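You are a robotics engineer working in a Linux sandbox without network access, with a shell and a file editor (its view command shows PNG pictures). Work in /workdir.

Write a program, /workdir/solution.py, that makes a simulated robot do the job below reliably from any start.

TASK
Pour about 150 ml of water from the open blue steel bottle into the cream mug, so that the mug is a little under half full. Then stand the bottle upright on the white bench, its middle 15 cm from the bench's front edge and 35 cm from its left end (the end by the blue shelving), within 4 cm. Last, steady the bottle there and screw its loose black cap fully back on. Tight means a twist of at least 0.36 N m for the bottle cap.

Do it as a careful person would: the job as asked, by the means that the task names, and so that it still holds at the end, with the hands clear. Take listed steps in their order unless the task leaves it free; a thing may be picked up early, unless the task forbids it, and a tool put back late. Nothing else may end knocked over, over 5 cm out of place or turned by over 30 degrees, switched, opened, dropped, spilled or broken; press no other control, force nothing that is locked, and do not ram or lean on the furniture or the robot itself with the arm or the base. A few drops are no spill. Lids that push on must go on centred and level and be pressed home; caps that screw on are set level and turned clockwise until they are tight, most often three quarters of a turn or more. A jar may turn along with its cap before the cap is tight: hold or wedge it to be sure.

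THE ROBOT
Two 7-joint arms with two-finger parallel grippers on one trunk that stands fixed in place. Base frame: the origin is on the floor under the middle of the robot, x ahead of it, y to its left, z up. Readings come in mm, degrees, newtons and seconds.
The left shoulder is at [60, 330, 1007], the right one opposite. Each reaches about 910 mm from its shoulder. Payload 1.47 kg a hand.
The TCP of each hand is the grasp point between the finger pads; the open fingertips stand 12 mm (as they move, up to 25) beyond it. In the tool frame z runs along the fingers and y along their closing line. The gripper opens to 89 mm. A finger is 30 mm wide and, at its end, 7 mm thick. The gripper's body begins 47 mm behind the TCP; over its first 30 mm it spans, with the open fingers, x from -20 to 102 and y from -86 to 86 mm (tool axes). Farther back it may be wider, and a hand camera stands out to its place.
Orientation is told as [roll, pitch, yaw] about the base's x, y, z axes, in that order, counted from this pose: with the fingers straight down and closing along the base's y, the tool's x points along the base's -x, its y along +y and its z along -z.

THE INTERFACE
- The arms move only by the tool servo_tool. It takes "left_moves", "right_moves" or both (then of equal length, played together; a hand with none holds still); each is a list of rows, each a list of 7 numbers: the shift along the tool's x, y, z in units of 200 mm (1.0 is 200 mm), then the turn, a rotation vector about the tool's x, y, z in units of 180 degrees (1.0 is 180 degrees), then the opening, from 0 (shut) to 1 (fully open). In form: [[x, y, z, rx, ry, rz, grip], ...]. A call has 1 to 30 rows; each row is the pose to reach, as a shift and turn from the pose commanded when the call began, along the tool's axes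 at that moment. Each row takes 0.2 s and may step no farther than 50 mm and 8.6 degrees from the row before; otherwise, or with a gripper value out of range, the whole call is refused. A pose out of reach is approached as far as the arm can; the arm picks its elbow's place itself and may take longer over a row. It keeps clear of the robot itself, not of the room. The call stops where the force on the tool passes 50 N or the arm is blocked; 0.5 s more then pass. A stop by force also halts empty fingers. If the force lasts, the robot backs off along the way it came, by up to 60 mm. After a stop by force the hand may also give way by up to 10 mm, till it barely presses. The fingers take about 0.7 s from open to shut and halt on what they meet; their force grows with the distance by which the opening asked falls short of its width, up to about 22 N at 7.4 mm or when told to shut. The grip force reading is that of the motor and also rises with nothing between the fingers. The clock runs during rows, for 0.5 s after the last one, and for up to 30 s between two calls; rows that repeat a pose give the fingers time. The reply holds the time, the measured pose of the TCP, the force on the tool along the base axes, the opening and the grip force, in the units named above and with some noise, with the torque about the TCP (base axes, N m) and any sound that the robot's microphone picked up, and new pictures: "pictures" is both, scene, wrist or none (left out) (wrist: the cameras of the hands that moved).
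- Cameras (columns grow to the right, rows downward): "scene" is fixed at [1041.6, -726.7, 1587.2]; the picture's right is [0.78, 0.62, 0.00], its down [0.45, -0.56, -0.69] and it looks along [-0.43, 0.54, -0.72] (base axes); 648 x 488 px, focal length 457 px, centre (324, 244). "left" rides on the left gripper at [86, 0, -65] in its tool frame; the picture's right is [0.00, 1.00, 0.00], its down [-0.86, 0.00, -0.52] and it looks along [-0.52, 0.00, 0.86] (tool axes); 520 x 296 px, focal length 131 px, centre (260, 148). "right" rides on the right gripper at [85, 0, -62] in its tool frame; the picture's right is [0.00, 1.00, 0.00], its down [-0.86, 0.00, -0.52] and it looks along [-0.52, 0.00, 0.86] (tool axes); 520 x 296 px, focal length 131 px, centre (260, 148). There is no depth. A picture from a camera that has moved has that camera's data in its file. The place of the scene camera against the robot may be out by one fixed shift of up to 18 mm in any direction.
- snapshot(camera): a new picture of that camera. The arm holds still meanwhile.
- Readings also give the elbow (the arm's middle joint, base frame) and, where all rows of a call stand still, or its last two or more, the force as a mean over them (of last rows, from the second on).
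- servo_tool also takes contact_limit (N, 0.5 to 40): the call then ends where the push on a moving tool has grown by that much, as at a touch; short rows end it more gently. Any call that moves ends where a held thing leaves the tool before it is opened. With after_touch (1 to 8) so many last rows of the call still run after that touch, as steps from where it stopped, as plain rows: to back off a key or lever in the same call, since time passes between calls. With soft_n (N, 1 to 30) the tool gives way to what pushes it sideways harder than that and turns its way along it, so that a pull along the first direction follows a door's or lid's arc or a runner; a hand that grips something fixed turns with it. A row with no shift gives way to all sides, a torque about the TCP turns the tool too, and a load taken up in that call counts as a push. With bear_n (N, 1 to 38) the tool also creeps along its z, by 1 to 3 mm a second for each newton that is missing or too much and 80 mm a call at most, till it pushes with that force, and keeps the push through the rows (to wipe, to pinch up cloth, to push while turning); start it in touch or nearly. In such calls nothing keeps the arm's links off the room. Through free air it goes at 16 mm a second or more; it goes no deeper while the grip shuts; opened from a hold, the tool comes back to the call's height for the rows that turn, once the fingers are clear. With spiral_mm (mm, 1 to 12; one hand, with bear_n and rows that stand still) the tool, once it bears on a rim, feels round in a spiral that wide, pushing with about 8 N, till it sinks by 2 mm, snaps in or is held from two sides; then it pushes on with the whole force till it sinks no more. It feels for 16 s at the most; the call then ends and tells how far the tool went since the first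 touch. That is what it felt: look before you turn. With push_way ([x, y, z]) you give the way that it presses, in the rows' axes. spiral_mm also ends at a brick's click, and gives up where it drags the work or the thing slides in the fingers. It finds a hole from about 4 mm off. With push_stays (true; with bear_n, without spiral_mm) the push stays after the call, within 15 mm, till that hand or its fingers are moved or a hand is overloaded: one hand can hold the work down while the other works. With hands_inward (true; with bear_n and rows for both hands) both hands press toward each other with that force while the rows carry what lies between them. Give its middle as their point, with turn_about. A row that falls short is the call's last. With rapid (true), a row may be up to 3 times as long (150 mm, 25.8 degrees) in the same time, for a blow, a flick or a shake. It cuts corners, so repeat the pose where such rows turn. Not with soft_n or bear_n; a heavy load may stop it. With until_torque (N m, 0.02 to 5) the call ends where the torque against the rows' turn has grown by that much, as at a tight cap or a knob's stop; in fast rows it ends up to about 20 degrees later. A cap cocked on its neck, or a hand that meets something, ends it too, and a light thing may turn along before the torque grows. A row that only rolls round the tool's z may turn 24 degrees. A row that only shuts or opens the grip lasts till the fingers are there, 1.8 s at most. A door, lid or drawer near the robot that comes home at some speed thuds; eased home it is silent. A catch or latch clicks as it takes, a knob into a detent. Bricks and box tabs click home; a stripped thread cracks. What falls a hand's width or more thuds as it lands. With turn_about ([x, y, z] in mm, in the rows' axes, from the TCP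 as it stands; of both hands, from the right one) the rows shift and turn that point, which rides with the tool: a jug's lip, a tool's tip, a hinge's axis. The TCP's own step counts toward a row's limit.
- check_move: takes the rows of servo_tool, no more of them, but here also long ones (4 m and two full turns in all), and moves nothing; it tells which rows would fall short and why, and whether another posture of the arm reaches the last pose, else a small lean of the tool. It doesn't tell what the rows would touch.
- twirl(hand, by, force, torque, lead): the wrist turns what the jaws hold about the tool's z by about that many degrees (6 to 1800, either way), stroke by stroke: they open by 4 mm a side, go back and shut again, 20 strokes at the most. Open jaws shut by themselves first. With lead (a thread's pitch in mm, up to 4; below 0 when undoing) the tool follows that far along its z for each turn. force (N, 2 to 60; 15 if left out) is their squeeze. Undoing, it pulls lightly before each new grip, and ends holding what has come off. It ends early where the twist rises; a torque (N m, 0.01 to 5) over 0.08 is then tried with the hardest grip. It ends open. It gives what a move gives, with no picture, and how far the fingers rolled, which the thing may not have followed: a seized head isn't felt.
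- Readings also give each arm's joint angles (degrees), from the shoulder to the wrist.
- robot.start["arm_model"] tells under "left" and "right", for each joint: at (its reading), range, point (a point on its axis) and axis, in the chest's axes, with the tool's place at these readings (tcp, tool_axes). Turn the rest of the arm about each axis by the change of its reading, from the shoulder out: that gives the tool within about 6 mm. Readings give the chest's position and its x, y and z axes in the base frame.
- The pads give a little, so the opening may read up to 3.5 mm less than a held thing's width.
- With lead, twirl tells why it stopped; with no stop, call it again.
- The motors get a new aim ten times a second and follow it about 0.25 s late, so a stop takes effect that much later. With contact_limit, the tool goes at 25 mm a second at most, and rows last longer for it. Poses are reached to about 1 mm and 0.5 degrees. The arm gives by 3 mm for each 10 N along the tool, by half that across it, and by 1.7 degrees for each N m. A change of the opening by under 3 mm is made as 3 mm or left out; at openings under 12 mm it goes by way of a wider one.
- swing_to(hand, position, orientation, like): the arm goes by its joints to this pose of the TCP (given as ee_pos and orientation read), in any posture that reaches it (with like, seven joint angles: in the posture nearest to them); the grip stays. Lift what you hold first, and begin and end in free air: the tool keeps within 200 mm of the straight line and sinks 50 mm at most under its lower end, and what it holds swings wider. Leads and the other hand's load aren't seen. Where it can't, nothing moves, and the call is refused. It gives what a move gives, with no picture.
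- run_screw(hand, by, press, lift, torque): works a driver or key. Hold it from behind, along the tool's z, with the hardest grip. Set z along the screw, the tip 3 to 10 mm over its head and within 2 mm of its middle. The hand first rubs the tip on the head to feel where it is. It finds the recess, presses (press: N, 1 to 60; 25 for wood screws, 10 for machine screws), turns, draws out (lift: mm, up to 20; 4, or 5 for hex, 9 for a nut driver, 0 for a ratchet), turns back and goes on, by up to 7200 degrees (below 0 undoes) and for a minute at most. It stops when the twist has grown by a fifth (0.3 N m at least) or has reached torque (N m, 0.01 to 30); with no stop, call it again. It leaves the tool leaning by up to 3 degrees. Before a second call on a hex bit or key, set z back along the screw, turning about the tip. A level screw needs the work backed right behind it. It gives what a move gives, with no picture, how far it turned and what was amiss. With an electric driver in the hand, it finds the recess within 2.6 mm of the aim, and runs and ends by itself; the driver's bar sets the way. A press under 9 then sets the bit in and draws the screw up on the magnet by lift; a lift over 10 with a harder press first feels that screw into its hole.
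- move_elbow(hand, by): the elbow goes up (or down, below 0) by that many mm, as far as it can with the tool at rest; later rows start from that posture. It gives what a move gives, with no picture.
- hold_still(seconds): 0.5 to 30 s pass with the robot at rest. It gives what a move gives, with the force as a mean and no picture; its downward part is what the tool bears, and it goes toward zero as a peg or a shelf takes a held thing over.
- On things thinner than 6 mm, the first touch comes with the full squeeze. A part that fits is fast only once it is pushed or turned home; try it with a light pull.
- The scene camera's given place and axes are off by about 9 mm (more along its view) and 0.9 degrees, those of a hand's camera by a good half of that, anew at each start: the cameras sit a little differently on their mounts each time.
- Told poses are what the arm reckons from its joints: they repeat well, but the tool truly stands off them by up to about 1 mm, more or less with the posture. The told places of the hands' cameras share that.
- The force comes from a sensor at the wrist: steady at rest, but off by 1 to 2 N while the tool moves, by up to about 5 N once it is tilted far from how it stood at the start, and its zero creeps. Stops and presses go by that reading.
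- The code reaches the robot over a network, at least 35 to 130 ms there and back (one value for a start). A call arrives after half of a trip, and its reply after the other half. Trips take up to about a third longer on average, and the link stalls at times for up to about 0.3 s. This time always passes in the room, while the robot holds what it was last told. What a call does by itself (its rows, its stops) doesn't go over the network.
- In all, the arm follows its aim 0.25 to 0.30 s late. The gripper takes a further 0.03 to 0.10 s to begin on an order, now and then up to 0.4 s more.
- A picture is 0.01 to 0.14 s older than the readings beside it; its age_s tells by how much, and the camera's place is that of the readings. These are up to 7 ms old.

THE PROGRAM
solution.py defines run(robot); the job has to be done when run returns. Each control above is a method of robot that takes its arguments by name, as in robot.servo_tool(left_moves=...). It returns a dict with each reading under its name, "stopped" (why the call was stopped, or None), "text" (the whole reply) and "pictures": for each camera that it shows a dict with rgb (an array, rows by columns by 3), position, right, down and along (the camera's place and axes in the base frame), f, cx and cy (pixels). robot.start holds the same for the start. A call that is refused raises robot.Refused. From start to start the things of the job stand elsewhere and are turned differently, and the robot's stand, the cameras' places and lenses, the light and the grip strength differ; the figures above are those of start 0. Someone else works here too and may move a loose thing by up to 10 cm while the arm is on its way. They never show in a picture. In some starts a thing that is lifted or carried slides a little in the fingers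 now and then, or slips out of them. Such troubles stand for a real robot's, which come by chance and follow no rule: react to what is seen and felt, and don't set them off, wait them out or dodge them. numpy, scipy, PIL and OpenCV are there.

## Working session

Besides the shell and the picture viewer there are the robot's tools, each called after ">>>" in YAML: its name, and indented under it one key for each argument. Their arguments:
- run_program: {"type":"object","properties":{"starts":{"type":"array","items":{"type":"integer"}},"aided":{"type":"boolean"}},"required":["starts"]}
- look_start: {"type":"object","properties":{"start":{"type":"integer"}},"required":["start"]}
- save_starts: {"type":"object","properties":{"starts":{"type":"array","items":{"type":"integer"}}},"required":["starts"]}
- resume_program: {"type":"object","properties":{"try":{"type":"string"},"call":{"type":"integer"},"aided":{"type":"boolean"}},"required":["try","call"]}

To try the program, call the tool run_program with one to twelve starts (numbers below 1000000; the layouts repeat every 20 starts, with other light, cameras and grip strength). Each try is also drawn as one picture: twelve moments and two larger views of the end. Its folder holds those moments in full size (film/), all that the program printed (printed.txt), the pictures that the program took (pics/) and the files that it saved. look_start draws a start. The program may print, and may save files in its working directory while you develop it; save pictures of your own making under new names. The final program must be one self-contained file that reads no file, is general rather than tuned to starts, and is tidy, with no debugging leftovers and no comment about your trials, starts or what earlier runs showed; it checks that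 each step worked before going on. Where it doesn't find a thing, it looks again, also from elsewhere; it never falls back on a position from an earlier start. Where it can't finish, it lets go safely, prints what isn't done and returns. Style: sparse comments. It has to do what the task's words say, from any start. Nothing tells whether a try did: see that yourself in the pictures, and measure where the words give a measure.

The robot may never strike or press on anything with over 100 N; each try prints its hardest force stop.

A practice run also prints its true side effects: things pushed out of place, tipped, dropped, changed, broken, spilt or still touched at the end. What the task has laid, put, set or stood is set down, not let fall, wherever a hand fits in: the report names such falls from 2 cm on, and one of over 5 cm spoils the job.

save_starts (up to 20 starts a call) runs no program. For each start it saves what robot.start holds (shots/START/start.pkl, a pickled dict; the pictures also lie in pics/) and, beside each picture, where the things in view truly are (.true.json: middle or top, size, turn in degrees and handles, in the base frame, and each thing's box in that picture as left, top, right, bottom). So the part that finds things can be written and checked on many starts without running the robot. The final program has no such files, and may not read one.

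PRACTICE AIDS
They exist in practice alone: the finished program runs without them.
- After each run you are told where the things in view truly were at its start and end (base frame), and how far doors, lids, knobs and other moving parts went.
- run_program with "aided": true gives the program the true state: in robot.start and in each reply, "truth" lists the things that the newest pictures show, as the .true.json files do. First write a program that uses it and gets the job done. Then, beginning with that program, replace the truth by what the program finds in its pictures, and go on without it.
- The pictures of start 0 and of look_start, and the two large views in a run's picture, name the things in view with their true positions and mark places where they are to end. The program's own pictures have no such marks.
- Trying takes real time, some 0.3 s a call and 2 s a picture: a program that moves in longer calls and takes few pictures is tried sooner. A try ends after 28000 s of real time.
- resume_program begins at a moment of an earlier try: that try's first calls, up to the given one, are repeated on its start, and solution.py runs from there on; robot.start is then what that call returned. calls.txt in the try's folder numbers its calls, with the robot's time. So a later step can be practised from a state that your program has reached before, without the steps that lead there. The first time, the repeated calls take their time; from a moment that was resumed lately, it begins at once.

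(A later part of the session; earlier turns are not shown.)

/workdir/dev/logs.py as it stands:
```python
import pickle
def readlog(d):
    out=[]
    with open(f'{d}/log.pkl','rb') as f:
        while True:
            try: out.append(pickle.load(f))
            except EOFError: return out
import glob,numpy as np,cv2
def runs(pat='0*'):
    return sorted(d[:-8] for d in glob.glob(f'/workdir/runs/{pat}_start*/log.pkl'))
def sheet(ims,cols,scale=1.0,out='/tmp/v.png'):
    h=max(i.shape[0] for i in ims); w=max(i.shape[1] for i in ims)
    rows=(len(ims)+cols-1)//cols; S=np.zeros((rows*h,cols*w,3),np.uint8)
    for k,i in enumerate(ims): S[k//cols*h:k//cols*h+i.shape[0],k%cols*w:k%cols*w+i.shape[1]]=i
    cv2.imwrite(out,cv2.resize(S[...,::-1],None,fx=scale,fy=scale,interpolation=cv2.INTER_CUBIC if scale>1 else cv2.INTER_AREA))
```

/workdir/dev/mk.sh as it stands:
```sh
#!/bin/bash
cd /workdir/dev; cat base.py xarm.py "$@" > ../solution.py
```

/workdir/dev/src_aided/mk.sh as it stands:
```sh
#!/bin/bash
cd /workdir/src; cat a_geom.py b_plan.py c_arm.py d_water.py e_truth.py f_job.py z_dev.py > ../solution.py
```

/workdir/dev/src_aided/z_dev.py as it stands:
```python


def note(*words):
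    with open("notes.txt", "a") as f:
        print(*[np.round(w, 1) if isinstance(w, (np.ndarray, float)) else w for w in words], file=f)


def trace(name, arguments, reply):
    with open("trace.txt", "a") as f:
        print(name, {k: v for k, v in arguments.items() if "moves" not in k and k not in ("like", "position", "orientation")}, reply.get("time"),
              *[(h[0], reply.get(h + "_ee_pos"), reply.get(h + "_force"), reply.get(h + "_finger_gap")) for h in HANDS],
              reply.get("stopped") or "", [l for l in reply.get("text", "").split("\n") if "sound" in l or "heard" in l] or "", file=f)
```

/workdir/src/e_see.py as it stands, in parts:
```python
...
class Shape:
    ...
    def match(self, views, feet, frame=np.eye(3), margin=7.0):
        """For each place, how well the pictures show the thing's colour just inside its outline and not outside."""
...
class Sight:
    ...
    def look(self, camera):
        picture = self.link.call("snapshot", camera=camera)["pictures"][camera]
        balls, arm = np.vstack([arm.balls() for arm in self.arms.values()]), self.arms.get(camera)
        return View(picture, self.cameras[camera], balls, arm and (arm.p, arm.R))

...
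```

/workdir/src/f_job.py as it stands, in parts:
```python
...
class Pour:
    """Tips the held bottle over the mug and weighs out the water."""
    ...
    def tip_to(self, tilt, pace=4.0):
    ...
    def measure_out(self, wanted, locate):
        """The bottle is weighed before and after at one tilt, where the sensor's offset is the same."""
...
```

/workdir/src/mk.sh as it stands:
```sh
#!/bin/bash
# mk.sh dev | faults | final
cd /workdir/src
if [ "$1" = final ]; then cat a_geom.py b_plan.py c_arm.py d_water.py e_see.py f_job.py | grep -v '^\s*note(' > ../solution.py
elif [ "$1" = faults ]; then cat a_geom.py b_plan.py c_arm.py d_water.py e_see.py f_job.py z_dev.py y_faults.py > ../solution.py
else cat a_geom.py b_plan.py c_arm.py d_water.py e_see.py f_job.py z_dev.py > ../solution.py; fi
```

```bash
cd /workdir/dev; python3 m2.py 021; grep -H "^pressed\|^twirl\|SETBACK" ../runs/021*/notes.txt | cut -c18- | sed 's/notes.txt://'; cat ../runs/021_start1014/pour.txt | cut -c6- | paste - - 
```

```text
021_start1001 [44.91 35.08  0.22] [['159.61', '325.51', '0.55']]
021_start1004 [49.66 35.92  0.31] [['145.56', '308.28', '0.53']]
021_start1012 [46.35 35.42  0.17] [['149.97', '313.49', '0.5']]
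021_start1013 [47.09 35.42  0.29] [['151.54', '314.87', '0.55']]
021_start1014 [52.99 36.15  0.33] [['166.94', '330.22', '0.45']]
021_start1015 [45.86 36.58  0.26] [['153.7', '312.89', '0.6']]
021_start1017 [47.94 36.07  0.18] [['147.69', '316.94', '0.48']]
021_start1018 [43.97 35.88  0.29] [['154.48', '318.8', '0.67']]
021_start1019 [49.2 36.6  0.2] [['156.27', '313.94', '0.55']]
021_start1020 [41.84 35.41  0.27] [['147.62', '341.93', '0.53']]
021_start1021 [47.39 35.71  0.17] [['145.22', '321.48', '0.46']]
021_start1024 [42.3  35.91  0.17] [['157.2', '322.58', '0.63']]
1001/SETBACK the bottle slid in the fingers 158.2
1001/pressed {} [-0.05  0.25 11.42] [-1.8  0.4  7. ] None 354.0
1001/twirl 2.1 the twist at the wrist rose to the torque asked for 257.0 67.6 None 380.6
1004/pressed {} [-0.27 -0.09 12.17] [ 1.  -0.2  5.4] None 252.2
1004/twirl 3.0 the twist at the wrist rose to the torque asked for 261.0 67.5 None 278.7
1012/pressed {} [ 0.44 -0.17 11.09] [0.5 0.8 5.8] None 248.1
1012/twirl 2.3 the twist at the wrist rose to the torque asked for 256.0 67.2 None 274.4
1013/pressed {} [-0.69 -0.76 12.11] [-0.1  0.   6.3] None 251.7
1013/twirl 2.4 the twist at the wrist rose to the torque asked for 240.0 67.2 None 278.0
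1014/pressed {} [ 0.85  0.15 11.08] [-2.1  0.2  6.8] None 246.2
1014/twirl 2.7 the twist at the wrist rose to the torque asked for 255.0 67.1 None 272.4
1015/pressed {} [-0.19  0.04 11.43] [-0.2  0.4  6.8] None 237.4
1015/twirl 2.0 the twist at the wrist rose to the torque asked for 263.0 67.5 None 263.8
1017/pressed {} [ 0.22  0.23 12.64] [-1.   0.5  5.1] None 258.0
1017/twirl 2.3 the twist at the wrist rose to the torque asked for 256.0 67.2 None 284.3
1018/pressed {} [-0.23  0.12 11.23] [1.3 1.  5.6] None 248.2
1018/twirl 2.4 the twist at the wrist rose to the torque asked for 267.0 67.5 None 274.8
1019/pressed {} [ 0.66  0.57 10.83] [-0.6 -0.3  4.8] None 249.5
1019/twirl 2.6 the twist at the wrist rose to the torque asked for 252.0 67.6 None 275.6
1020/pressed {} [ 6.400e-01 -1.000e-02  1.136e+01] [-1.2  1.3  6.2] None 245.9
1020/twirl 2.2 the twist at the wrist rose to the torque asked for 276.0 68.0 None 273.1
1021/pressed {} [ 0.16 -0.08 11.33] [-0.4 -0.2  4.1] None 250.6
1021/twirl 2.7 the twist at the wrist rose to the torque asked for 247.0 67.7 None 277.1
1024/pressed {} [ 0.53  0.27 10.87] [0.2 1.4 6.5] None 251.2
1024/twirl 3.2 the twist at the wrist rose to the torque asked for 262.0 67.6 None 277.5
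move 102.85 0.0 39.7 11	move 104.55 39.7 51.2 4
weigh 105.65 51.2 6.33 0.0	move 107.05 51.2 60.9 4
weigh 108.15 60.9 6.34 0.0	move 109.65 60.9 71.1 4
weigh 110.75 71.1 6.46 0.0	move 111.75 71.1 70.0 1
weigh 112.85 70.0 6.19 0.0	move 113.65 70.0 70.8 1
weigh 114.75 70.8 6.32 0.0	move 115.65 70.8 70.0 1
weigh 116.75 70.0 6.31 0.0	move 117.55 70.0 73.3 1
weigh 118.65 73.3 6.26 0.0	move 119.55 73.3 76.5 1
weigh 120.65 76.6 6.3 0.01	move 121.45 76.6 80.5 1
weigh 122.55 80.4 6.23 1.5	move 123.45 80.4 83.4 1
weigh 124.55 83.4 6.02 13.77	weigh 125.65 83.4 6.02 10.0
move 126.55 83.4 85.2 1	weigh 127.55 85.4 5.9 23.88
weigh 128.65 85.4 5.91 20.58	move 129.65 85.4 87.0 1
weigh 130.75 87.0 5.81 33.75	weigh 131.85 87.0 5.68 48.58
move 132.65 87.0 88.2 1	weigh 133.75 88.1 5.5 64.96
weigh 134.95 88.1 5.36 78.92	move 135.75 88.1 88.8 1
weigh 136.85 88.8 5.07 99.26	weigh 137.95 88.8 4.94 110.24
move 138.85 88.8 90.1 1	weigh 139.95 90.0 4.83 128.41
weigh 141.05 90.0 4.73 137.93	weigh 142.15 90.0 4.68 144.65
move 144.05 90.0 70.0 6	move 144.85 70.0 71.0 1
weigh 145.95 70.9 4.52 163.5	move 146.85 70.9 70.0 1
weigh 147.95 70.0 4.48 169.54	move 148.75 70.0 70.9 1
weigh 149.95 70.9 4.68 166.73	move 150.75 70.9 69.9 1
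weigh 151.85 69.9 4.6 166.94	move 156.15 69.9 0.2 18
```

View /workdir/runs/021_start1001/film.png

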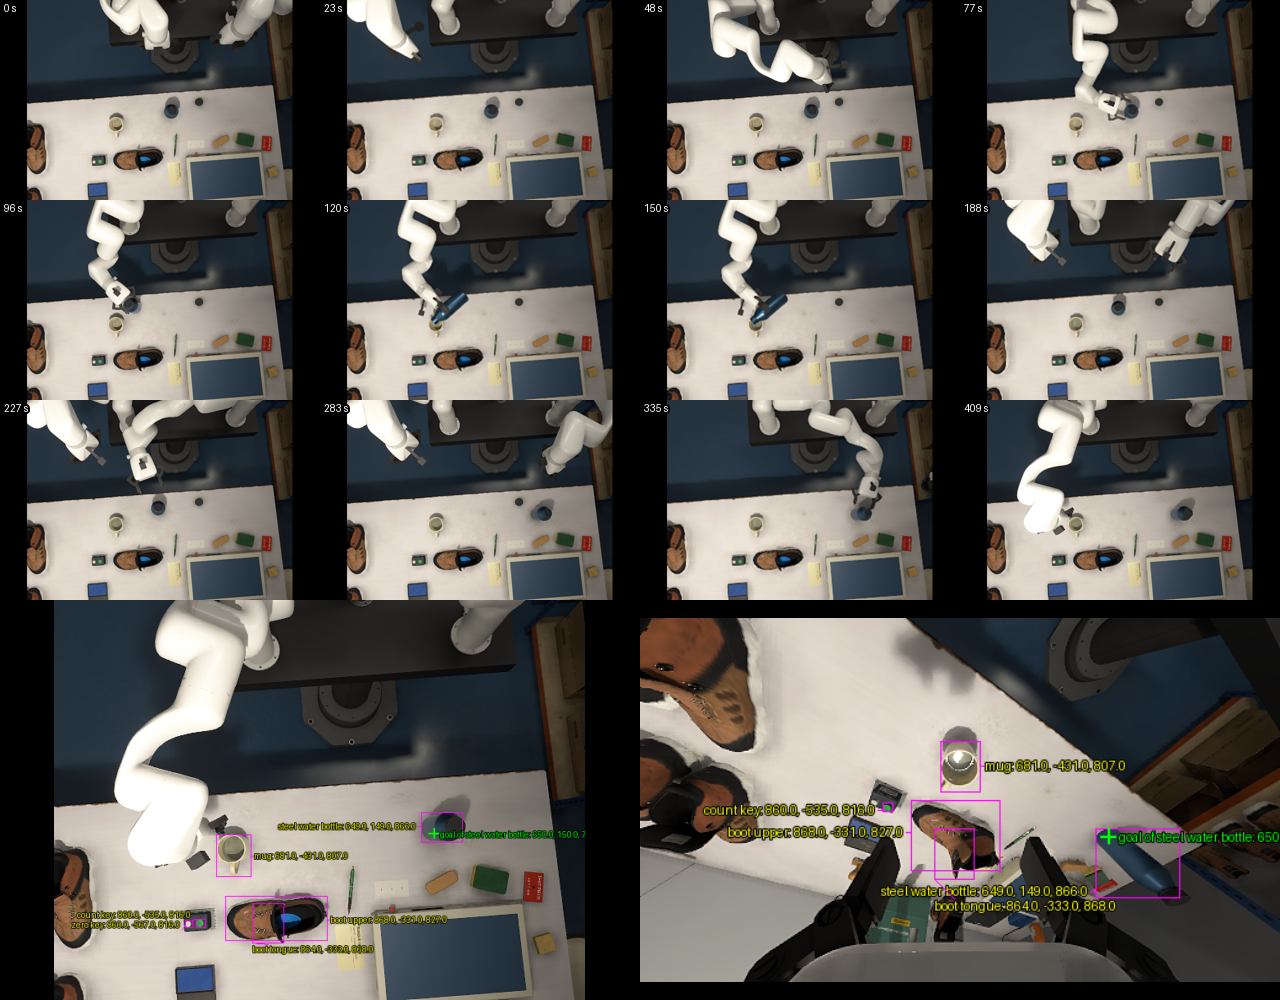

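```bash
cd /workdir; cat >> src/z_dev.py <<'EOF'


def extra_looks(measure_out):
    def wrapper(self, wanted, locate):
        sight = sys._getframe(1).f_locals["self"].sight

        def before():
            sight.look(self.arm.hand)

        def after():
            sight.look(self.arm.hand)
        self.tip_to(25)
        before()
        plain = self.weigh_at

        def weigh_at(tilts):
            for tilt in tilts:
                plain([tilt])
                if self.tilt < 65:
                    before()
        self.weigh_at = weigh_at
        measure_out(self, wanted, locate)
        rest = self.tilt + 1
        for tilt in (rest, rest - 10, rest - 20, 40, 25):
            self.tip_to(tilt)
            after()
    return wrapper


Pour.measure_out = extra_looks(Pour.measure_out)
EOF
src/mk.sh faults; python3 -c "import solution"; python3 - <<'EOF'
import sys; sys.path.insert(0,'dev')
from logs import *
e=readlog(runs('014')[0])[20]; print([t for t in e['known'].values() if t['name'] in('mug','steel water bottle')])
EOF
```

```text
[{'name': 'steel water bottle', 'centre': [530.0, -152.0, 921.0], 'size': [76.0, 76.0, 213.0], 'yaw': -165.0, 'tilt': 71, 'foot_top_z': [846.0, 996.0]}, {'name': 'mug', 'centre': [556.0, -268.0, 807.0], 'size': [116.0, 78.0, 95.0], 'yaw': 56.0, 'tilt': 0, 'foot_top_z': [760.0, 855.0], 'handles': [[586.0, -224.0, 815.0]]}]
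```

>>> run_program:
  starts: [3000,3001,3002,3003,3004,3005,3006,3007,3008,3009,3011,3016]
  aided: true

```text
start 3000: the program ran to its end; ended at 370 s after 268 calls; force stops 1, the hardest at 62 N; side effects: none; picture: runs/022_start3000/film.png
truly, at the start (base frame, mm): steel water bottle middle [591.0, -17.0, 866.0], turned 102.0 degrees; mug middle [576.0, -208.0, 807.0], turned -16.0 degrees; bottle cap middle [570.0, 100.0, 769.0], turned -90.0 degrees
truly, at the end (base frame, mm): steel water bottle middle [652.0, 200.0, 866.0], turned 132.0 degrees; mug middle [576.0, -208.0, 807.0], turned -16.0 degrees; white bench front top [635.0, -20.0, 760.0], turned -90.0 degrees; boot tongue middle [864.0, -283.0, 868.0], turned to -0.0 degrees (shut 0.0, open 75.0); boot upper middle [869.0, -281.0, 827.0], turned -86.0 degrees; pen middle [810.0, -60.0, 765.0], turned -10.0 degrees; bottle cap middle [652.0, 200.0, 968.0], turned 28.0 degrees
truly, parts that move: boot tongue turns from 0 (shut) to 75 (open) degrees: -0 at the start, -0 to -0 on the way, -0 at the end; detector switch slides from 0 (shut) to 16 (open) mm: 0 at the start, 0 to 0 on the way, 0 at the end; count key slides from 0 (shut) to 6 (open) mm: -0 at the start, -0 to -0 on the way, -0 at the end; zero key slides from 0 (shut) to 6 (open) mm: -0 at the start, -0 to -0 on the way, -0 at the end
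FAULT bottle
Setback: the bottle is not in sight.
Setback: the left arm was stopped: stopped (left hand): the force on the tool passed its limit at 62 N (the readings are from after the stop); the commanded pose is now the measured one.
Done: about 147 ml poured.

start 3001: the program ran to its end; ended at 513 s after 380 calls; force stops 0; side effects: none; picture: runs/022_start3001/film.png
truly, at the start (base frame, mm): steel water bottle middle [618.0, -125.0, 866.0], turned -135.0 degrees; mug middle [681.0, -431.0, 807.0], turned -3.0 degrees; white bench front top [635.0, -70.0, 760.0], turned -90.0 degrees; bottle cap middle [570.0, 50.0, 769.0], turned -90.0 degrees
truly, at the end (base frame, mm): steel water bottle middle [649.0, 152.0, 866.0], turned -91.0 degrees; mug middle [681.0, -431.0, 807.0], turned -3.0 degrees; white bench front top [635.0, -70.0, 760.0], turned -90.0 degrees; bottle cap middle [649.0, 152.0, 968.0], turned 22.0 degrees; nail brush middle [805.0, 150.0, 777.0], turned -66.0 degrees; sponge middle [808.0, 290.0, 776.0]
truly, parts that move: boot tongue turns from 0 (shut) to 75 (open) degrees: -0 at the start, -0 to -0 on the way, -0 at the end; detector switch slides from 0 (shut) to 16 (open) mm: 0 at the start, 0 to 0 on the way, 0 at the end; count key slides from 0 (shut) to 6 (open) mm: -0 at the start, -0 to -0 on the way, -0 at the end; zero key slides from 0 (shut) to 6 (open) mm: -0 at the start, -0 to -0 on the way, -0 at the end
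FAULT calls
Setback: injected.
Setback: injected.
Done: about 147 ml poured.

start 3002: the program ran to its end; ended at 348 s after 257 calls; force stops 0; side effects: none; picture: runs/022_start3002/film.png
truly, at the start (base frame, mm): steel water bottle middle [632.0, 78.0, 866.0], turned -147.0 degrees; mug middle [555.0, -202.0, 807.0], turned -30.0 degrees; white bench front top [585.0, -20.0, 760.0], turned -90.0 degrees; bottle cap middle [520.0, 100.0, 769.0], turned -90.0 degrees
truly, at the end (base frame, mm): steel water bottle middle [598.0, 200.0, 866.0], turned -150.0 degrees; mug middle [555.0, -202.0, 807.0], turned -30.0 degrees; white bench front top [585.0, -20.0, 760.0], turned -90.0 degrees; boot tongue middle [814.0, -283.0, 868.0], turned to -0.0 degrees (shut 0.0, open 75.0); boot upper middle [819.0, -281.0, 827.0], turned -86.0 degrees; bottle cap middle [598.0, 200.0, 968.0], turned -46.0 degrees; pen middle [760.0, -60.0, 765.0], turned -10.0 degrees
truly, parts that move: detector switch slides from 0 (shut) to 16 (open) mm: 0 at the start, 0 to 0 on the way, 0 at the end; boot tongue turns from 0 (shut) to 75 (open) degrees: -0 at the start, -0 to -0 on the way, -0 at the end; count key slides from 0 (shut) to 6 (open) mm: -0 at the start, -0 to -0 on the way, -0 at the end
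FAULT off spot
Setback: the bottle is off its spot.
Done: about 143 ml poured.

start 3003: the program ran to its end; ended at 503 s after 366 calls; force stops 0; side effects: none; picture: runs/022_start3003/film.png
truly, at the start (base frame, mm): steel water bottle middle [645.0, -23.0, 866.0], turned -150.0 degrees; mug middle [660.0, -174.0, 807.0], turned -39.0 degrees; white bench front top [635.0, -20.0, 760.0], turned -90.0 degrees; bottle cap middle [570.0, 100.0, 769.0], turned -90.0 degrees
truly, at the end (base frame, mm): steel water bottle middle [648.0, 199.0, 866.0], turned -109.0 degrees; mug middle [660.0, -174.0, 807.0], turned -39.0 degrees; white bench front top [635.0, -20.0, 760.0], turned -90.0 degrees; boot tongue middle [864.0, -283.0, 868.0], turned to -0.0 degrees (shut 0.0, open 75.0); boot upper middle [869.0, -281.0, 827.0], turned -86.0 degrees; pen middle [810.0, -60.0, 765.0], turned -10.0 degrees; bottle cap middle [648.0, 199.0, 967.0], turned 28.0 degrees
truly, parts that move: detector switch slides from 0 (shut) to 16 (open) mm: 0 at the start, 0 to 0 on the way, 0 at the end; boot tongue turns from 0 (shut) to 75 (open) degrees: -0 at the start, -0 to -0 on the way, -0 at the end; count key slides from 0 (shut) to 6 (open) mm: -0 at the start, -0 to -0 on the way, -0 at the end; zero key slides from 0 (shut) to 6 (open) mm: -0 at the start, -0 to -0 on the way, -0 at the end
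FAULT mug blind
Setback: the bottle slid in the fingers.
Setback: the bottle slid in the fingers.
Setback: the mug has moved.
Done: about 143 ml poured.

start 3004: the program ran to its end; ended at 449 s after 322 calls; force stops 0; side effects: none; picture: runs/022_start3004/film.png
truly, at the start (base frame, mm): steel water bottle middle [775.0, -38.0, 866.0], turned -87.0 degrees; mug middle [677.0, -182.0, 807.0], turned 96.0 degrees; white bench front top [685.0, -70.0, 760.0], turned -90.0 degrees
truly, at the end (base frame, mm): steel water bottle middle [700.0, 151.0, 866.0], turned -53.0 degrees; mug middle [677.0, -182.0, 807.0], turned 96.0 degrees; white bench front top [685.0, -70.0, 760.0], turned -90.0 degrees; boot tongue middle [914.0, -333.0, 868.0], turned to -0.0 degrees (shut 0.0, open 75.0); bottle cap middle [700.0, 151.0, 967.0], turned 40.0 degrees; pen middle [860.0, -110.0, 765.0], turned -10.0 degrees; boot upper middle [918.0, -331.0, 827.0], turned -86.0 degrees
truly, parts that move: detector switch slides from 0 (shut) to 16 (open) mm: 0 at the start, 0 to 0 on the way, 0 at the end; boot tongue turns from 0 (shut) to 75 (open) degrees: -0 at the start, -0 to -0 on the way, -0 at the end; count key slides from 0 (shut) to 6 (open) mm: -0 at the start, -0 to -0 on the way, -0 at the end; zero key slides from 0 (shut) to 6 (open) mm: -0 at the start, -0 to -0 on the way, -0 at the end
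FAULT calls
Setback: injected.
Setback: injected.
Done: about 143 ml poured.

start 3005: the program ran to its end; ended at 560 s after 350 calls; force stops 0; side effects: none; picture: runs/022_start3005/film.png
truly, at the start (base frame, mm): steel water bottle middle [782.0, 44.0, 866.0], turned 179.0 degrees; mug middle [622.0, -129.0, 807.0], turned 29.0 degrees; white bench front top [685.0, -20.0, 760.0], turned -90.0 degrees
truly, at the end (base frame, mm): steel water bottle middle [699.0, 199.0, 866.0], turned -155.0 degrees; mug middle [622.0, -129.0, 807.0], turned 29.0 degrees; white bench front top [685.0, -20.0, 760.0], turned -90.0 degrees; boot tongue middle [914.0, -283.0, 868.0], turned to -0.0 degrees (shut 0.0, open 75.0); bottle cap middle [699.0, 199.0, 968.0], turned -25.0 degrees; pen middle [860.0, -60.0, 765.0], turned -10.0 degrees; boot upper middle [919.0, -281.0, 827.0], turned -86.0 degrees
truly, parts that move: detector switch slides from 0 (shut) to 16 (open) mm: 0 at the start, 0 to 0 on the way, 0 at the end; boot tongue turns from 0 (shut) to 75 (open) degrees: -0 at the start, -0 to -0 on the way, -0 at the end; count key slides from 0 (shut) to 6 (open) mm: -0 at the start, -0 to -0 on the way, -0 at the end
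FAULT twirl
Setback: the cap did not run down its thread.
Setback: the left arm fell short.
Setback: the left arm fell short.
Setback: the left arm fell short.
Done: about 150 ml poured.

start 3006: the program ran to its end; ended at 511 s after 363 calls; force stops 0; side effects: none; picture: runs/022_start3006/film.png
truly, at the start (base frame, mm): steel water bottle middle [564.0, -194.0, 866.0], turned 103.0 degrees; mug middle [666.0, -200.0, 807.0], turned 89.0 degrees; white bench front top [635.0, -70.0, 760.0], turned -90.0 degrees
truly, at the end (base frame, mm): steel water bottle middle [652.0, 154.0, 866.0], turned 115.0 degrees; mug middle [666.0, -200.0, 807.0], turned 89.0 degrees; white bench front top [635.0, -70.0, 760.0], turned -90.0 degrees; boot tongue middle [864.0, -333.0, 868.0], turned to -0.0 degrees (shut 0.0, open 75.0); boot upper middle [868.0, -331.0, 827.0], turned -86.0 degrees; pen middle [810.0, -110.0, 765.0], turned -10.0 degrees; bottle cap middle [652.0, 154.0, 968.0], turned 19.0 degrees; detector switch middle [868.0, 0.0, 796.0], slid to 0.0 (shut 0.0, open 16.0)
truly, parts that move: boot tongue turns from 0 (shut) to 75 (open) degrees: -0 at the start, -0 to -0 on the way, -0 at the end; detector switch slides from 0 (shut) to 16 (open) mm: 0 at the start, 0 to 0 on the way, 0 at the end; count key slides from 0 (shut) to 6 (open) mm: -0 at the start, -0 to -0 on the way, -0 at the end; zero key slides from 0 (shut) to 6 (open) mm: -0 at the start, -0 to -0 on the way, -0 at the end
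FAULT bottle late
Setback: the bottle slid in the fingers.
Setback: the mug has moved.
Setback: the bottle is not in sight.
Done: about 150 ml poured.

start 3007: the program ran to its end; ended at 731 s after 514 calls; force stops 0; side effects: none; picture: runs/022_start3007/film.png
truly, at the start (base frame, mm): steel water bottle middle [592.0, -77.0, 866.0], turned -163.0 degrees; mug middle [756.0, 98.0, 807.0], turned 71.0 degrees; white bench front top [685.0, 30.0, 760.0], turned -90.0 degrees
truly, at the end (base frame, mm): steel water bottle middle [701.0, 253.0, 866.0], turned -152.0 degrees; mug middle [756.0, 98.0, 807.0], turned 71.0 degrees; white bench front top [685.0, 30.0, 760.0], turned -90.0 degrees
truly, parts that move: boot tongue turns from 0 (shut) to 75 (open) degrees: -0 at the start, -0 to -0 on the way, -0 at the end; detector switch slides from 0 (shut) to 16 (open) mm: 0 at the start, 0 to 0 on the way, 0 at the end
FAULT seat
Setback: the bottle slid in the fingers.
Setback: the cap does not go onto the neck.
Setback: the left arm fell short.
Setback: the left arm fell short.
Setback: the left arm was stopped: stopped in row 9 (left hand): the held thing left the tool; the commanded pose is now the measured one.
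Setback: neither arm has a safe way.
Setback: neither arm has a safe way.
Setback: neither arm has a safe way.
Setback: neither arm has a safe way.
Not done: screwing the cap on.

start 3008: the program ran to its end; ended at 571 s after 410 calls; force stops 0; side effects: none; picture: runs/022_start3008/film.png
truly, at the start (base frame, mm): steel water bottle middle [519.0, 1.0, 866.0], turned -174.0 degrees; mug middle [513.0, -269.0, 807.0], turned -154.0 degrees; white bench front top [585.0, -20.0, 760.0], turned -90.0 degrees; bottle cap middle [520.0, 100.0, 769.0], turned -90.0 degrees
truly, at the end (base frame, mm): steel water bottle middle [599.0, 202.0, 866.0], turned 179.0 degrees; mug middle [513.0, -269.0, 807.0], turned -154.0 degrees; white bench front top [585.0, -20.0, 760.0], turned -90.0 degrees; boot tongue middle [814.0, -283.0, 868.0], turned to -0.0 degrees (shut 0.0, open 75.0); bottle cap middle [599.0, 202.0, 967.0], turned 28.0 degrees; boot upper middle [819.0, -281.0, 827.0], turned -86.0 degrees
truly, parts that move: detector switch slides from 0 (shut) to 16 (open) mm: 0 at the start, 0 to 0 on the way, 0 at the end; boot tongue turns from 0 (shut) to 75 (open) degrees: -0 at the start, -0 to -0 on the way, -0 at the end; count key slides from 0 (shut) to 6 (open) mm: -0 at the start, -0 to -0 on the way, -0 at the end; zero key slides from 0 (shut) to 6 (open) mm: -0 at the start, -0 to -0 on the way, -0 at the end
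FAULT hold
Setback: injected.
Setback: the left arm was stopped: stopped in row 16 (left hand): the held thing left the tool; the commanded pose is now the measured one.
Setback: injected.
Done: about 145 ml poured.

start 3009: the program ran to its end; ended at 422 s after 290 calls; force stops 0; side effects: none; picture: runs/022_start3009/film.png
truly, at the start (base frame, mm): steel water bottle middle [720.0, -141.0, 866.0], turned 74.0 degrees; mug middle [688.0, -435.0, 807.0], turned -142.0 degrees; white bench front top [635.0, -20.0, 760.0], turned -90.0 degrees
truly, at the end (base frame, mm): steel water bottle middle [648.0, 203.0, 866.0], turned 103.0 degrees; mug middle [688.0, -435.0, 807.0], turned -142.0 degrees; white bench front top [635.0, -20.0, 760.0], turned -90.0 degrees; boot tongue middle [864.0, -283.0, 868.0], turned to -0.0 degrees (shut 0.0, open 75.0); count key middle [860.0, -485.0, 816.0], slid to -0.0 (shut 0.0, open 6.0); zero key middle [860.0, -517.0, 816.0], slid to -0.0 (shut 0.0, open 6.0); boot upper middle [869.0, -281.0, 827.0], turned -86.0 degrees; bottle cap middle [648.0, 203.0, 968.0], turned 18.0 degrees
truly, parts that move: boot tongue turns from 0 (shut) to 75 (open) degrees: -0 at the start, -0 to -0 on the way, -0 at the end; detector switch slides from 0 (shut) to 16 (open) mm: 0 at the start, 0 to 0 on the way, 0 at the end; count key slides from 0 (shut) to 6 (open) mm: -0 at the start, -0 to -0 on the way, -0 at the end; zero key slides from 0 (shut) to 6 (open) mm: -0 at the start, -0 to -0 on the way, -0 at the end; boot tongue turns from 0 (shut) to 75 (open) degrees: -0 at the start, -0 to -0 on the way, -0 at the end; boot tongue turns from 0 (shut) to 75 (open) degrees: -0 at the start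, -0 to -0 on the way, -0 at the end
FAULT calls
Setback: injected.
Done: about 142 ml poured.

start 3011: the program ran to its end; ended at 286 s after 210 calls; force stops 0; side effects: none; picture: runs/022_start3011/film.png
truly, at the start (base frame, mm): steel water bottle middle [606.0, -52.0, 866.0], turned -40.0 degrees; mug middle [721.0, -200.0, 807.0], turned 88.0 degrees; white bench front top [635.0, -20.0, 760.0], turned -90.0 degrees; bottle cap middle [570.0, 100.0, 769.0], turned -90.0 degrees
truly, at the end (base frame, mm): steel water bottle middle [649.0, 199.0, 866.0], turned -5.0 degrees; mug middle [721.0, -200.0, 807.0], turned 88.0 degrees; white bench front top [635.0, -20.0, 760.0], turned -90.0 degrees; bottle cap middle [649.0, 199.0, 968.0], turned -42.0 degrees; nail brush middle [805.0, 200.0, 777.0], turned -66.0 degrees; sponge middle [808.0, 340.0, 776.0]; detector test piece middle [840.0, 470.0, 764.0], turned -10.0 degrees; sticker backing card middle [815.0, 60.0, 761.0], turned -90.0 degrees
truly, parts that move: boot tongue turns from 0 (shut) to 75 (open) degrees: -0 at the start, -0 to -0 on the way, -0 at the end; detector switch slides from 0 (shut) to 16 (open) mm: 0 at the start, 0 to 0 on the way, 0 at the end; count key slides from 0 (shut) to 6 (open) mm: -0 at the start, -0 to -0 on the way, -0 at the end; zero key slides from 0 (shut) to 6 (open) mm: -0 at the start, -0 to -0 on the way, -0 at the end
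FAULT mug
Setback: the mug has moved.
Done: about 144 ml poured.

start 3016: the program ran to its end; ended at 345 s after 250 calls; force stops 0; side effects: none; picture: runs/022_start3016/film.png
truly, at the start (base frame, mm): steel water bottle middle [334.0, -383.0, 866.0], turned -134.0 degrees; mug middle [142.0, -794.0, 807.0], turned -161.0 degrees; white bench front top [400.0, -428.0, 760.0], turned -135.0 degrees; bottle cap middle [438.0, -297.0, 769.0], turned -135.0 degrees
truly, at the end (base frame, mm): steel water bottle middle [566.0, -282.0, 866.0], turned -125.0 degrees; mug middle [142.0, -794.0, 807.0], turned -161.0 degrees; white bench front top [400.0, -428.0, 760.0], turned -135.0 degrees; count key middle [230.0, -916.0, 816.0], slid to -0.0 (shut 0.0, open 6.0); boot tongue middle [376.0, -776.0, 868.0], turned to -0.0 degrees (shut 0.0, open 75.0); boot upper middle [381.0, -777.0, 827.0], turned -131.0 degrees
truly, parts that move: boot tongue turns from 0 (shut) to 75 (open) degrees: -0 at the start, -0 to -0 on the way, -0 at the end; detector switch slides from 0 (shut) to 16 (open) mm: 0 at the start, 0 to 0 on the way, 0 at the end; count key slides from 0 (shut) to 6 (open) mm: -0 at the start, -0 to -0 on the way, -0 at the end; zero key slides from 0 (shut) to 6 (open) mm: -0 at the start, -0 to -0 on the way, -0 at the end
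FAULT cap
Setback: the cap has moved.
Done: about 146 ml poured.
```

```bash
cd /workdir/runs; cat > ../dev/tr.py <<'EOF'
import sys,re
d,a,b=sys.argv[1],float(sys.argv[2]),float(sys.argv[3])
for l in open(f'/workdir/runs/{d}/trace.txt'):
    m=re.match(r"(\w+) (\{.*?\}) ([\d.]+|None) (.*)",l)
    if m and m[3]!='None' and a<=float(m[3])<=b and m[1]!='snapshot':
        print(m[1][:5],m[2].replace("'",""),m[3],re.sub(r"[',]|\.\d","",m[4])[:230])
EOF
sed -n 1,30p 022_start3000/notes.txt | cut -c1-200; python3 ../dev/tr.py 022_start3000 55 90
```

```text
FAULT bottle
tour left 5
tour right 5
fingers [ 1.02 -0.01  0.44] 55 [-1.11  0.96 -3.7   0.18  0.04  0.47]
fingers [ 0.06  0.27 -0.13] 43 [-1.04  1.7   4.8  -0.52  0.19 -0.15]
bench [501.24 550.77 760.  ] -0.09 100 [0.26 0.24 0.03]
   find bottle 12 [591.42 -17.04 759.36] 56 71 1102 True
   find mug 12 [ 559.89 -203.92  759.95] 69 68 1141 True
   find cap 12 [569.61  99.52 759.9 ] 95 100 1047 True
   find mug 1 [ 555.53 -203.15  760.  ] 50 76 47 True
   find cap 1 [569.38  97.5  760.01] 80 100 100 True
FAULT shifts bottle [591.42 -17.04 760.  ] [632.73 -73.96 760.  ]
   costs [('left', 0.72)]
take left 0.72 -20.21 [ 81.38  21.89 -34.75 128.42  34.37 -55.42  -7.33]
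   find mug 1 [ 557.11 -201.29  759.99] 59 70 91 True
   find cap 1 [569.6   99.47 760.01] 80 100 100 True
   find bottle 1 [603.12 -16.72 760.01] 32 57 38 False
SETBACK the bottle is not in sight 61.7
tour left 5
SETBACK the left arm was stopped: stopped (left hand): the force on the tool passed its limit at 62 N (the readings are from after the stop); the commanded pose is now the measured one 65.0
tour left 5
tour right 5
bench [500.86 550.7  760.  ] -0.06 99 [0.27 0.26 0.03]
   find bottle 12 [595.49 -15.45 759.22] 54 70 1041 True
   find mug 12 [ 559.47 -203.63  760.15] 67 65 988 True
   find cap 12 [569.55  99.53 759.84] 95 100 953 True
   find mug 1 [ 555.74 -200.99  760.  ] 49 77 47 True
   find cap 1 [569.63  99.49 760.01] 80 100 100 True
   costs [('left', 0.46), ('right', 1.66)]
take left 0.46 12.16 [  21.22    9.32   42.2   120.13 -103.91   81.92  127.23]
swing {hand: left} 55.5 (l [660 260 1112] [-1 -0 1] 88) (r [360 -450 1176] [-0 0 0] 88)  
swing {hand: left} 57.0 (l [669 100 1074] [-2 -0 1] 88) (r [360 -450 1176] [-0 0 -0] 88)  
swing {hand: left} 60.9 (l [552 -44 1100] [-2 0 1] 88) (r [360 -449 1176] [-0 0 0] 88)  
servo {} 61.7 (l [553 -44 1100] [-2 0 1] 88) (r [360 -449 1176] [-0 0 0] 88)  
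swing {hand: left} 64.1 (l [612 -67 966] [-8 2 48] 88) (r [359 -449 1177] [0 -0 -0] 88)  
swing {hand: left} 65.0 (l [615 -67 964] [-1 -0 0] 88) (r [360 -450 1176] [0 0 -0] 88) stopped (left hand): the force on the tool passed its limit at 62 N (the readings are from after the stop); the commanded pose is now the measured one 
servo {} 66.4 (l [615 -67 967] [-1 0 5] 67) (r [360 -449 1176] [-0 0 0] 88)  
servo {} 68.2 (l [614 -67 1098] [-2 -0 1] 66) (r [360 -449 1176] [-0 0 0] 88)  
servo {} 69.7 (l [615 -67 1098] [-2 -0 1] 88) (r [360 -449 1176] [-0 0 -0] 88)  
swing {hand: left} 71.3 (l [556 -92 1057] [-2 -1 0] 88) (r [360 -449 1176] [-0 0 0] 88)  
swing {hand: left} 72.7 (l [482 -43 1089] [-1 -0 -0] 88) (r [360 -449 1176] [0 0 0] 88)  
swing {hand: left} 74.0 (l [434 82 1160] [-0 -0 -0] 88) (r [360 -449 1176] [0 0 -0] 88)  
servo {} 74.8 (l [436 82 1160] [-0 -0 -0] 88) (r [360 -449 1176] [0 0 -0] 88)  
servo {} 77.2 (l [510 104 1099] [-2 -0 0] 88) (r [360 -449 1176] [0 0 0] 88)  
servo {} 79.8 (l [450 11 1149] [-1 -0 1] 88) (r [360 -449 1176] [0 0 0] 88)  
servo {} 82.5 (l [411 27 1090] [-0 -0 0] 88) (r [360 -449 1176] [-0 0 -0] 88)  
servo {} 84.9 (l [495 101 1119] [0 0 0] 88) (r [360 -449 1176] [0 0 0] 88)  
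swing {hand: left} 87.2 (l [360 449 1175] [0 0 0] 88) (r [360 -449 1176] [0 0 0] 88)  
servo {} 88.8 (l [359 451 1178] [0 -0 0] 88) (r [360 -449 1176] [-0 0 0] 88)  
```

```bash
cd /workdir/runs; grep -v "^   find\|^tour\|^bench\|^fingers" 022_start3007/notes.txt | cut -c1-170 | tail -42; grep -n "SETBACK" 022_start3005/notes.txt 022_start3008/notes.txt 022_start3003/notes.txt 022_start3006/notes.txt| cut -c1-170
```

```text
   held [-118.92   -0.      0.54] 0.53 58 78 True 74.4
   held [-119.03   -0.      0.97] 0.51 60 79 True 74.4
   held [-118.61    0.      0.96] 0.28 53 74 True 74.4
   held [-119.26    0.      0.3 ] 0.44 56 67 True 74.4
poured 144.32 fill 328.83 rate 0.62 258.8
   held [-119.79   -0.      0.6 ] 0.48 59 79 True 74.4
to stand 0.12 38.08 [699.97 251.81 914.79]
   held [-118.35   -0.      2.32] 0.95 58 63 True 74.4
down [701.22 253.14 761.65] 267.1
   costs [('left', 1.14)]
cap left 1.14 [ 46.43  -7.93 -26.16 102.83  -3.5   84.31 140.84]
   held cap [-5.400e-01  1.000e-02  2.643e+01] 92
steady 0.82 12.31 [  23.43   44.23   46.85   80.87 -133.96   63.61  113.51]
neck 0.03 -119.81 [[ 17.25  38.37 -17.84  60.66  11.06  82.47  61.8 ]]
   held cap [-0.53 -0.04 26.78] 95
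   neck [-0.27 -0.2  -0.05 -0.1   0.09] 66 100
pressed {} [ 0.7  -0.    0.23] [-0.3  0.4  5.1] None 348.0
pressed {'spiral_mm': 5} [-4.94  0.85  0.22] [2.  0.  6.5] None 364.8
   held cap [-5.400e-01  1.000e-02  2.597e+01] 96
   neck [-0.16 -0.36 -0.   -0.07  0.02] 71 100
pressed {} [-0.28 -0.05 -0.33] [-1.4  0.3  5.4] None 375.1
pressed {'spiral_mm': 6} [ 5.97  1.77 -0.64] [-5.2  0.4  6.6] None 391.9
   held cap [-0.52 -0.   25.83] 97
   neck [ 0.24 -0.39 -0.01 -0.02  0.08] 71 100
pressed {} [ 0.18  0.54 -0.78] [-1.2  0.5  5.5] None 401.6
pressed {'spiral_mm': 8} [ 2.27  6.15 -0.87] [-0.1  2.1  4.6] None 418.4
SETBACK the cap does not go onto the neck 419.6
SETBACK the left arm fell short 423.6
SETBACK the left arm fell short 425.8
   costs [('left', 0.97)]
cap left 0.94 [ 18.76 -11.65 -27.06 106.05  -5.29  84.38  92.71]
   held cap [ 0.48 -0.06 26.54] 92
SETBACK the left arm was stopped: stopped in row 9 (left hand): the held thing left the tool; the commanded pose is now the measured one 530.5
   costs []
SETBACK neither arm has a safe way 596.2
   costs []
SETBACK neither arm has a safe way 639.7
   costs []
SETBACK neither arm has a safe way 684.2
   costs []
SETBACK neither arm has a safe way 728.2
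   costs []
022_start3005/notes.txt:67:SETBACK the cap did not run down its thread 335.3
022_start3005/notes.txt:68:SETBACK the left arm fell short 339.1
022_start3005/notes.txt:69:SETBACK the left arm fell short 341.5
022_start3005/notes.txt:70:SETBACK the left arm fell short 343.7
022_start3008/notes.txt:34:SETBACK injected 151.8
022_start3008/notes.txt:75:SETBACK the left arm was stopped: stopped in row 16 (left hand): the held thing left the tool; the commanded pose is now the measured one 297.0
022_start3008/notes.txt:92:SETBACK injected 384.9
022_start3003/notes.txt:20:SETBACK the bottle slid in the fingers 92.6
022_start3003/notes.txt:39:SETBACK the bottle slid in the fingers 189.5
022_start3003/notes.txt:65:SETBACK the mug has moved 297.2
022_start3006/notes.txt:24:SETBACK the bottle slid in the fingers 90.3
022_start3006/notes.txt:72:SETBACK the mug has moved 284.3
022_start3006/notes.txt:84:SETBACK the bottle is not in sight 318.9
```

```bash
cd /workdir/runs; python3 ../dev/tr.py 022_start3007 505 540; python3 ../dev/tr.py 022_start3008 280 305; grep -A8 "held thing left" 022_start3007/notes.txt 022_start3008/notes.txt | cut -c14-150; python3 - <<'EOF'
import sys; sys.path.insert(0,'/workdir/dev')
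from logs import *
for s,t in ((3007,531),(3008,297)):
    L=readlog(f'/workdir/runs/022_start{s}'); last=None
    for e in L:
        c=[x for x in e['truth'] if x['name']=='bottle cap']
        if c and e['state']['time']>t-20 and c[0]!=last: last=c[0]; print(s,e['state']['time'],e['tag'],c[0])
EOF
```

```text
swing {hand: right} 506.4 (l [360 449 1177] [-0 0 0] 88) (r [359 -449 1177] [0 0 -0] 88)  
servo {} 507.2 (l [360 449 1177] [-0 0 0] 88) (r [360 -450 1177] [0 0 -0] 88)  
servo {} 509.0 (l [360 449 1177] [-0 -0 0] 66) (r [360 -450 1177] [0 0 -0] 88)  
swing {hand: left} 510.1 (l [475 417 1100] [0 0 -0] 66) (r [360 -450 1177] [0 0 -0] 88)  
servo {} 510.9 (l [474 417 1100] [-0 0 0] 66) (r [360 -450 1177] [0 0 -0] 88)  
servo {} 513.3 (l [613 447 1024] [-0 0 0] 66) (r [360 -450 1177] [0 0 -0] 88)  
servo {contact_limit: 6} 519.6 (l [611 446 889] [-0 0 0] 66) (r [360 -450 1177] [0 0 -0] 88)  
servo {contact_limit: 6} 523.0 (l [612 446 824] [-0 0 0] 66) (r [360 -450 1177] [0 0 -0] 88)  
servo {contact_limit: 6} 525.4 (l [611 446 786] [-0 -0 0] 66) (r [360 -450 1177] [0 0 0] 88)  
servo {} 526.8 (l [611 446 786] [-0 0 0] 45) (r [360 -450 1177] [0 0 -0] 88)  
servo {} 528.0 (l [612 446 817] [-0 0 -0] 45) (r [360 -450 1177] [0 0 -0] 88)  
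servo {} 530.5 (l [614 447 1024] [-0 -0 0] 0) (r [360 -450 1177] [0 0 -0] 88) stopped in row 9 (left hand): the held thing left the tool; the commanded pose is now the measured one [heard: thud]
servo {contact_limit: 12} 533.2 (l [613 447 1044] [-0 0 -0] 0) (r [360 -450 1177] [0 0 -0] 88)  
servo {} 534.8 (l [613 447 1099] [-0 0 -0] 0) (r [360 -450 1177] [0 0 -0] 88)  
swing {hand: left} 536.6 (l [473 416 1100] [-0 0 0] 0) (r [360 -450 1177] [0 0 -0] 88)  
servo {} 537.4 (l [473 417 1100] [-0 0 0] 0) (r [360 -450 1177] [0 0 -0] 88)  
servo {} 539.5 (l [611 445 1025] [-0 0 0] 0) (r [360 -450 1177] [0 0 0] 88)  
servo {contact_limit: 6} 282.4 (l [519 99 890] [0 -0 -0] 66) (r [359 -450 1177] [-0 0 -0] 88)  
servo {contact_limit: 6} 285.9 (l [519 99 824] [0 -0 -0] 66) (r [359 -450 1177] [-0 0 -0] 88)  
servo {contact_limit: 6} 288.2 (l [520 100 787] [0 -0 -0] 66) (r [359 -450 1177] [-0 0 -0] 88)  
servo {} 289.6 (l [520 100 787] [0 -0 -0] 45) (r [359 -450 1177] [-0 0 -0] 88)  
servo {} 290.7 (l [519 100 816] [-0 -0 -0] 45) (r [359 -450 1177] [-0 0 -0] 88)  
servo {} 293.4 (l [519 99 1025] [0 -0 -0] 45) (r [359 -450 1177] [-0 0 -0] 88)  
servo {} 297.0 (l [501 434 1097] [0 -0 -0] 5) (r [359 -450 1177] [-0 0 -0] 88) stopped in row 16 (left hand): the held thing left the tool; the commanded pose is now the measured one [heard: thud]
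swing {hand: left} 298.8 (l [434 397 997] [0 -0 -0] 0) (r [359 -450 1177] [-0 0 -0] 88)  
swing {hand: left} 300.3 (l [398 409 1099] [0 -0 -0] 0) (r [359 -450 1177] [-0 0 -0] 88)  
servo {} 301.1 (l [398 409 1100] [0 -0 -0] 0) (r [359 -450 1177] [-0 0 -0] 88)  
servo {} 303.7 (l [510 436 1025] [0 -0 -0] 0) (r [359 -450 1177] [-0 0 -0] 88)  
/notes.txt:SETBACK the left arm was stopped: stopped in row 9 (left hand): the held thing left the tool; the commanded pose is now the me
/notes.txt-tour left 5
/notes.txt-tour right 5
/notes.txt-bench [551.76 601.54 760.  ] -0.23 100 [0.24 0.23 0.03]
/notes.txt-   find bottle 12 [700.27 252.76 759.66] 78 88 835 True
/notes.txt-   find mug 12 [750.42  81.36 759.82] 75 73 922 True
/notes.txt-   find cap 12 [699.95 323.54 760.06] 89 100 431 True
/notes.txt-   find mug 1 [750.11  81.44 760.01] 65 61 100 True
/notes.txt-   find cap 1 [843.52 381.25 760.  ] 32 41 100 False

/notes.txt:SETBACK the left arm was stopped: stopped in row 16 (left hand): the held thing left the tool; the commanded pose is now the m
/notes.txt-tour left 5
/notes.txt-tour right 5
/notes.txt-bench [451.73 551.9  760.  ] -0.19 96 [0.25 0.22 0.03]
/notes.txt-   find bottle 12 [600.74 201.63 759.02] 58 75 888 True
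/notes.txt-   find mug 12 [ 526.87 -258.4   760.  ] 47 46 807 True
/notes.txt-   find cap 12 [504.72 425.91 759.93] 95 100 808 True
/notes.txt-   find mug 1 [ 532.54 -260.91  760.  ] 37 64 50 True
/notes.txt-   find cap 1 [501.29 428.06 760.  ] 74 100 100 True
3007 513.3 take_cap {'name': 'bottle cap', 'centre': [613.0, 447.0, 769.0], 'size': [46.0, 46.0, 18.0], 'yaw': -89.0, 'tilt': 0, 'foot_top_z': [760.0, 778.0]}
3007 528.0 take_cap {'name': 'bottle cap', 'centre': [613.0, 447.0, 800.0], 'size': [46.0, 46.0, 18.0], 'yaw': -89.0, 'tilt': 0, 'foot_top_z': [791.0, 809.0]}
3007 559.4 survey {'name': 'bottle cap', 'centre': [700.0, 324.0, 769.0], 'size': [46.0, 46.0, 18.0], 'yaw': -177.0, 'tilt': 180, 'foot_top_z': [760.0, 778.0]}
3008 282.4 take_cap {'name': 'bottle cap', 'centre': [520.0, 100.0, 769.0], 'size': [46.0, 46.0, 18.0], 'yaw': -90.0, 'tilt': 0, 'foot_top_z': [760.0, 778.0]}
3008 290.7 take_cap {'name': 'bottle cap', 'centre': [520.0, 100.0, 799.0], 'size': [46.0, 46.0, 18.0], 'yaw': -90.0, 'tilt': 0, 'foot_top_z': [790.0, 809.0]}
3008 322.3 survey {'name': 'bottle cap', 'centre': [504.0, 426.0, 769.0], 'size': [46.0, 46.0, 18.0], 'yaw': -49.0, 'tilt': 0, 'foot_top_z': [760.0, 778.0]}
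3008 380.9 take_cap {'name': 'bottle cap', 'centre': [504.0, 425.0, 799.0], 'size': [46.0, 46.0, 18.0], 'yaw': -49.0, 'tilt': 0, 'foot_top_z': [790.0, 808.0]}
3008 408.4 survey {'name': 'bottle cap', 'centre': [512.0, 441.0, 769.0], 'size': [46.0, 46.0, 18.0], 'yaw': -29.0, 'tilt': 0, 'foot_top_z': [760.0, 778.0]}
3008 471.5 take_cap {'name': 'bottle cap', 'centre': [512.0, 442.0, 799.0], 'size': [46.0, 46.0, 18.0], 'yaw': -29.0, 'tilt': 0, 'foot_top_z': [790.0, 808.0]}
3008 483.1 watch {'name': 'bottle cap', 'centre': [502.0, 440.0, 1074.0], 'size': [46.0, 46.0, 18.0], 'yaw': -22.0, 'tilt': 0, 'foot_top_z': [1065.0, 1083.0]}
3008 510.4 seat_cap {'name': 'bottle cap', 'centre': [563.0, 170.0, 994.0], 'size': [46.0, 46.0, 18.0], 'yaw': -62.0, 'tilt': 1, 'foot_top_z': [984.0, 1003.0]}
3008 556.0 screw_cap {'name': 'bottle cap', 'centre': [599.0, 202.0, 967.0], 'size': [46.0, 46.0, 18.0], 'yaw': 28.0, 'tilt': 0, 'foot_top_z': [958.0, 976.0]}
```

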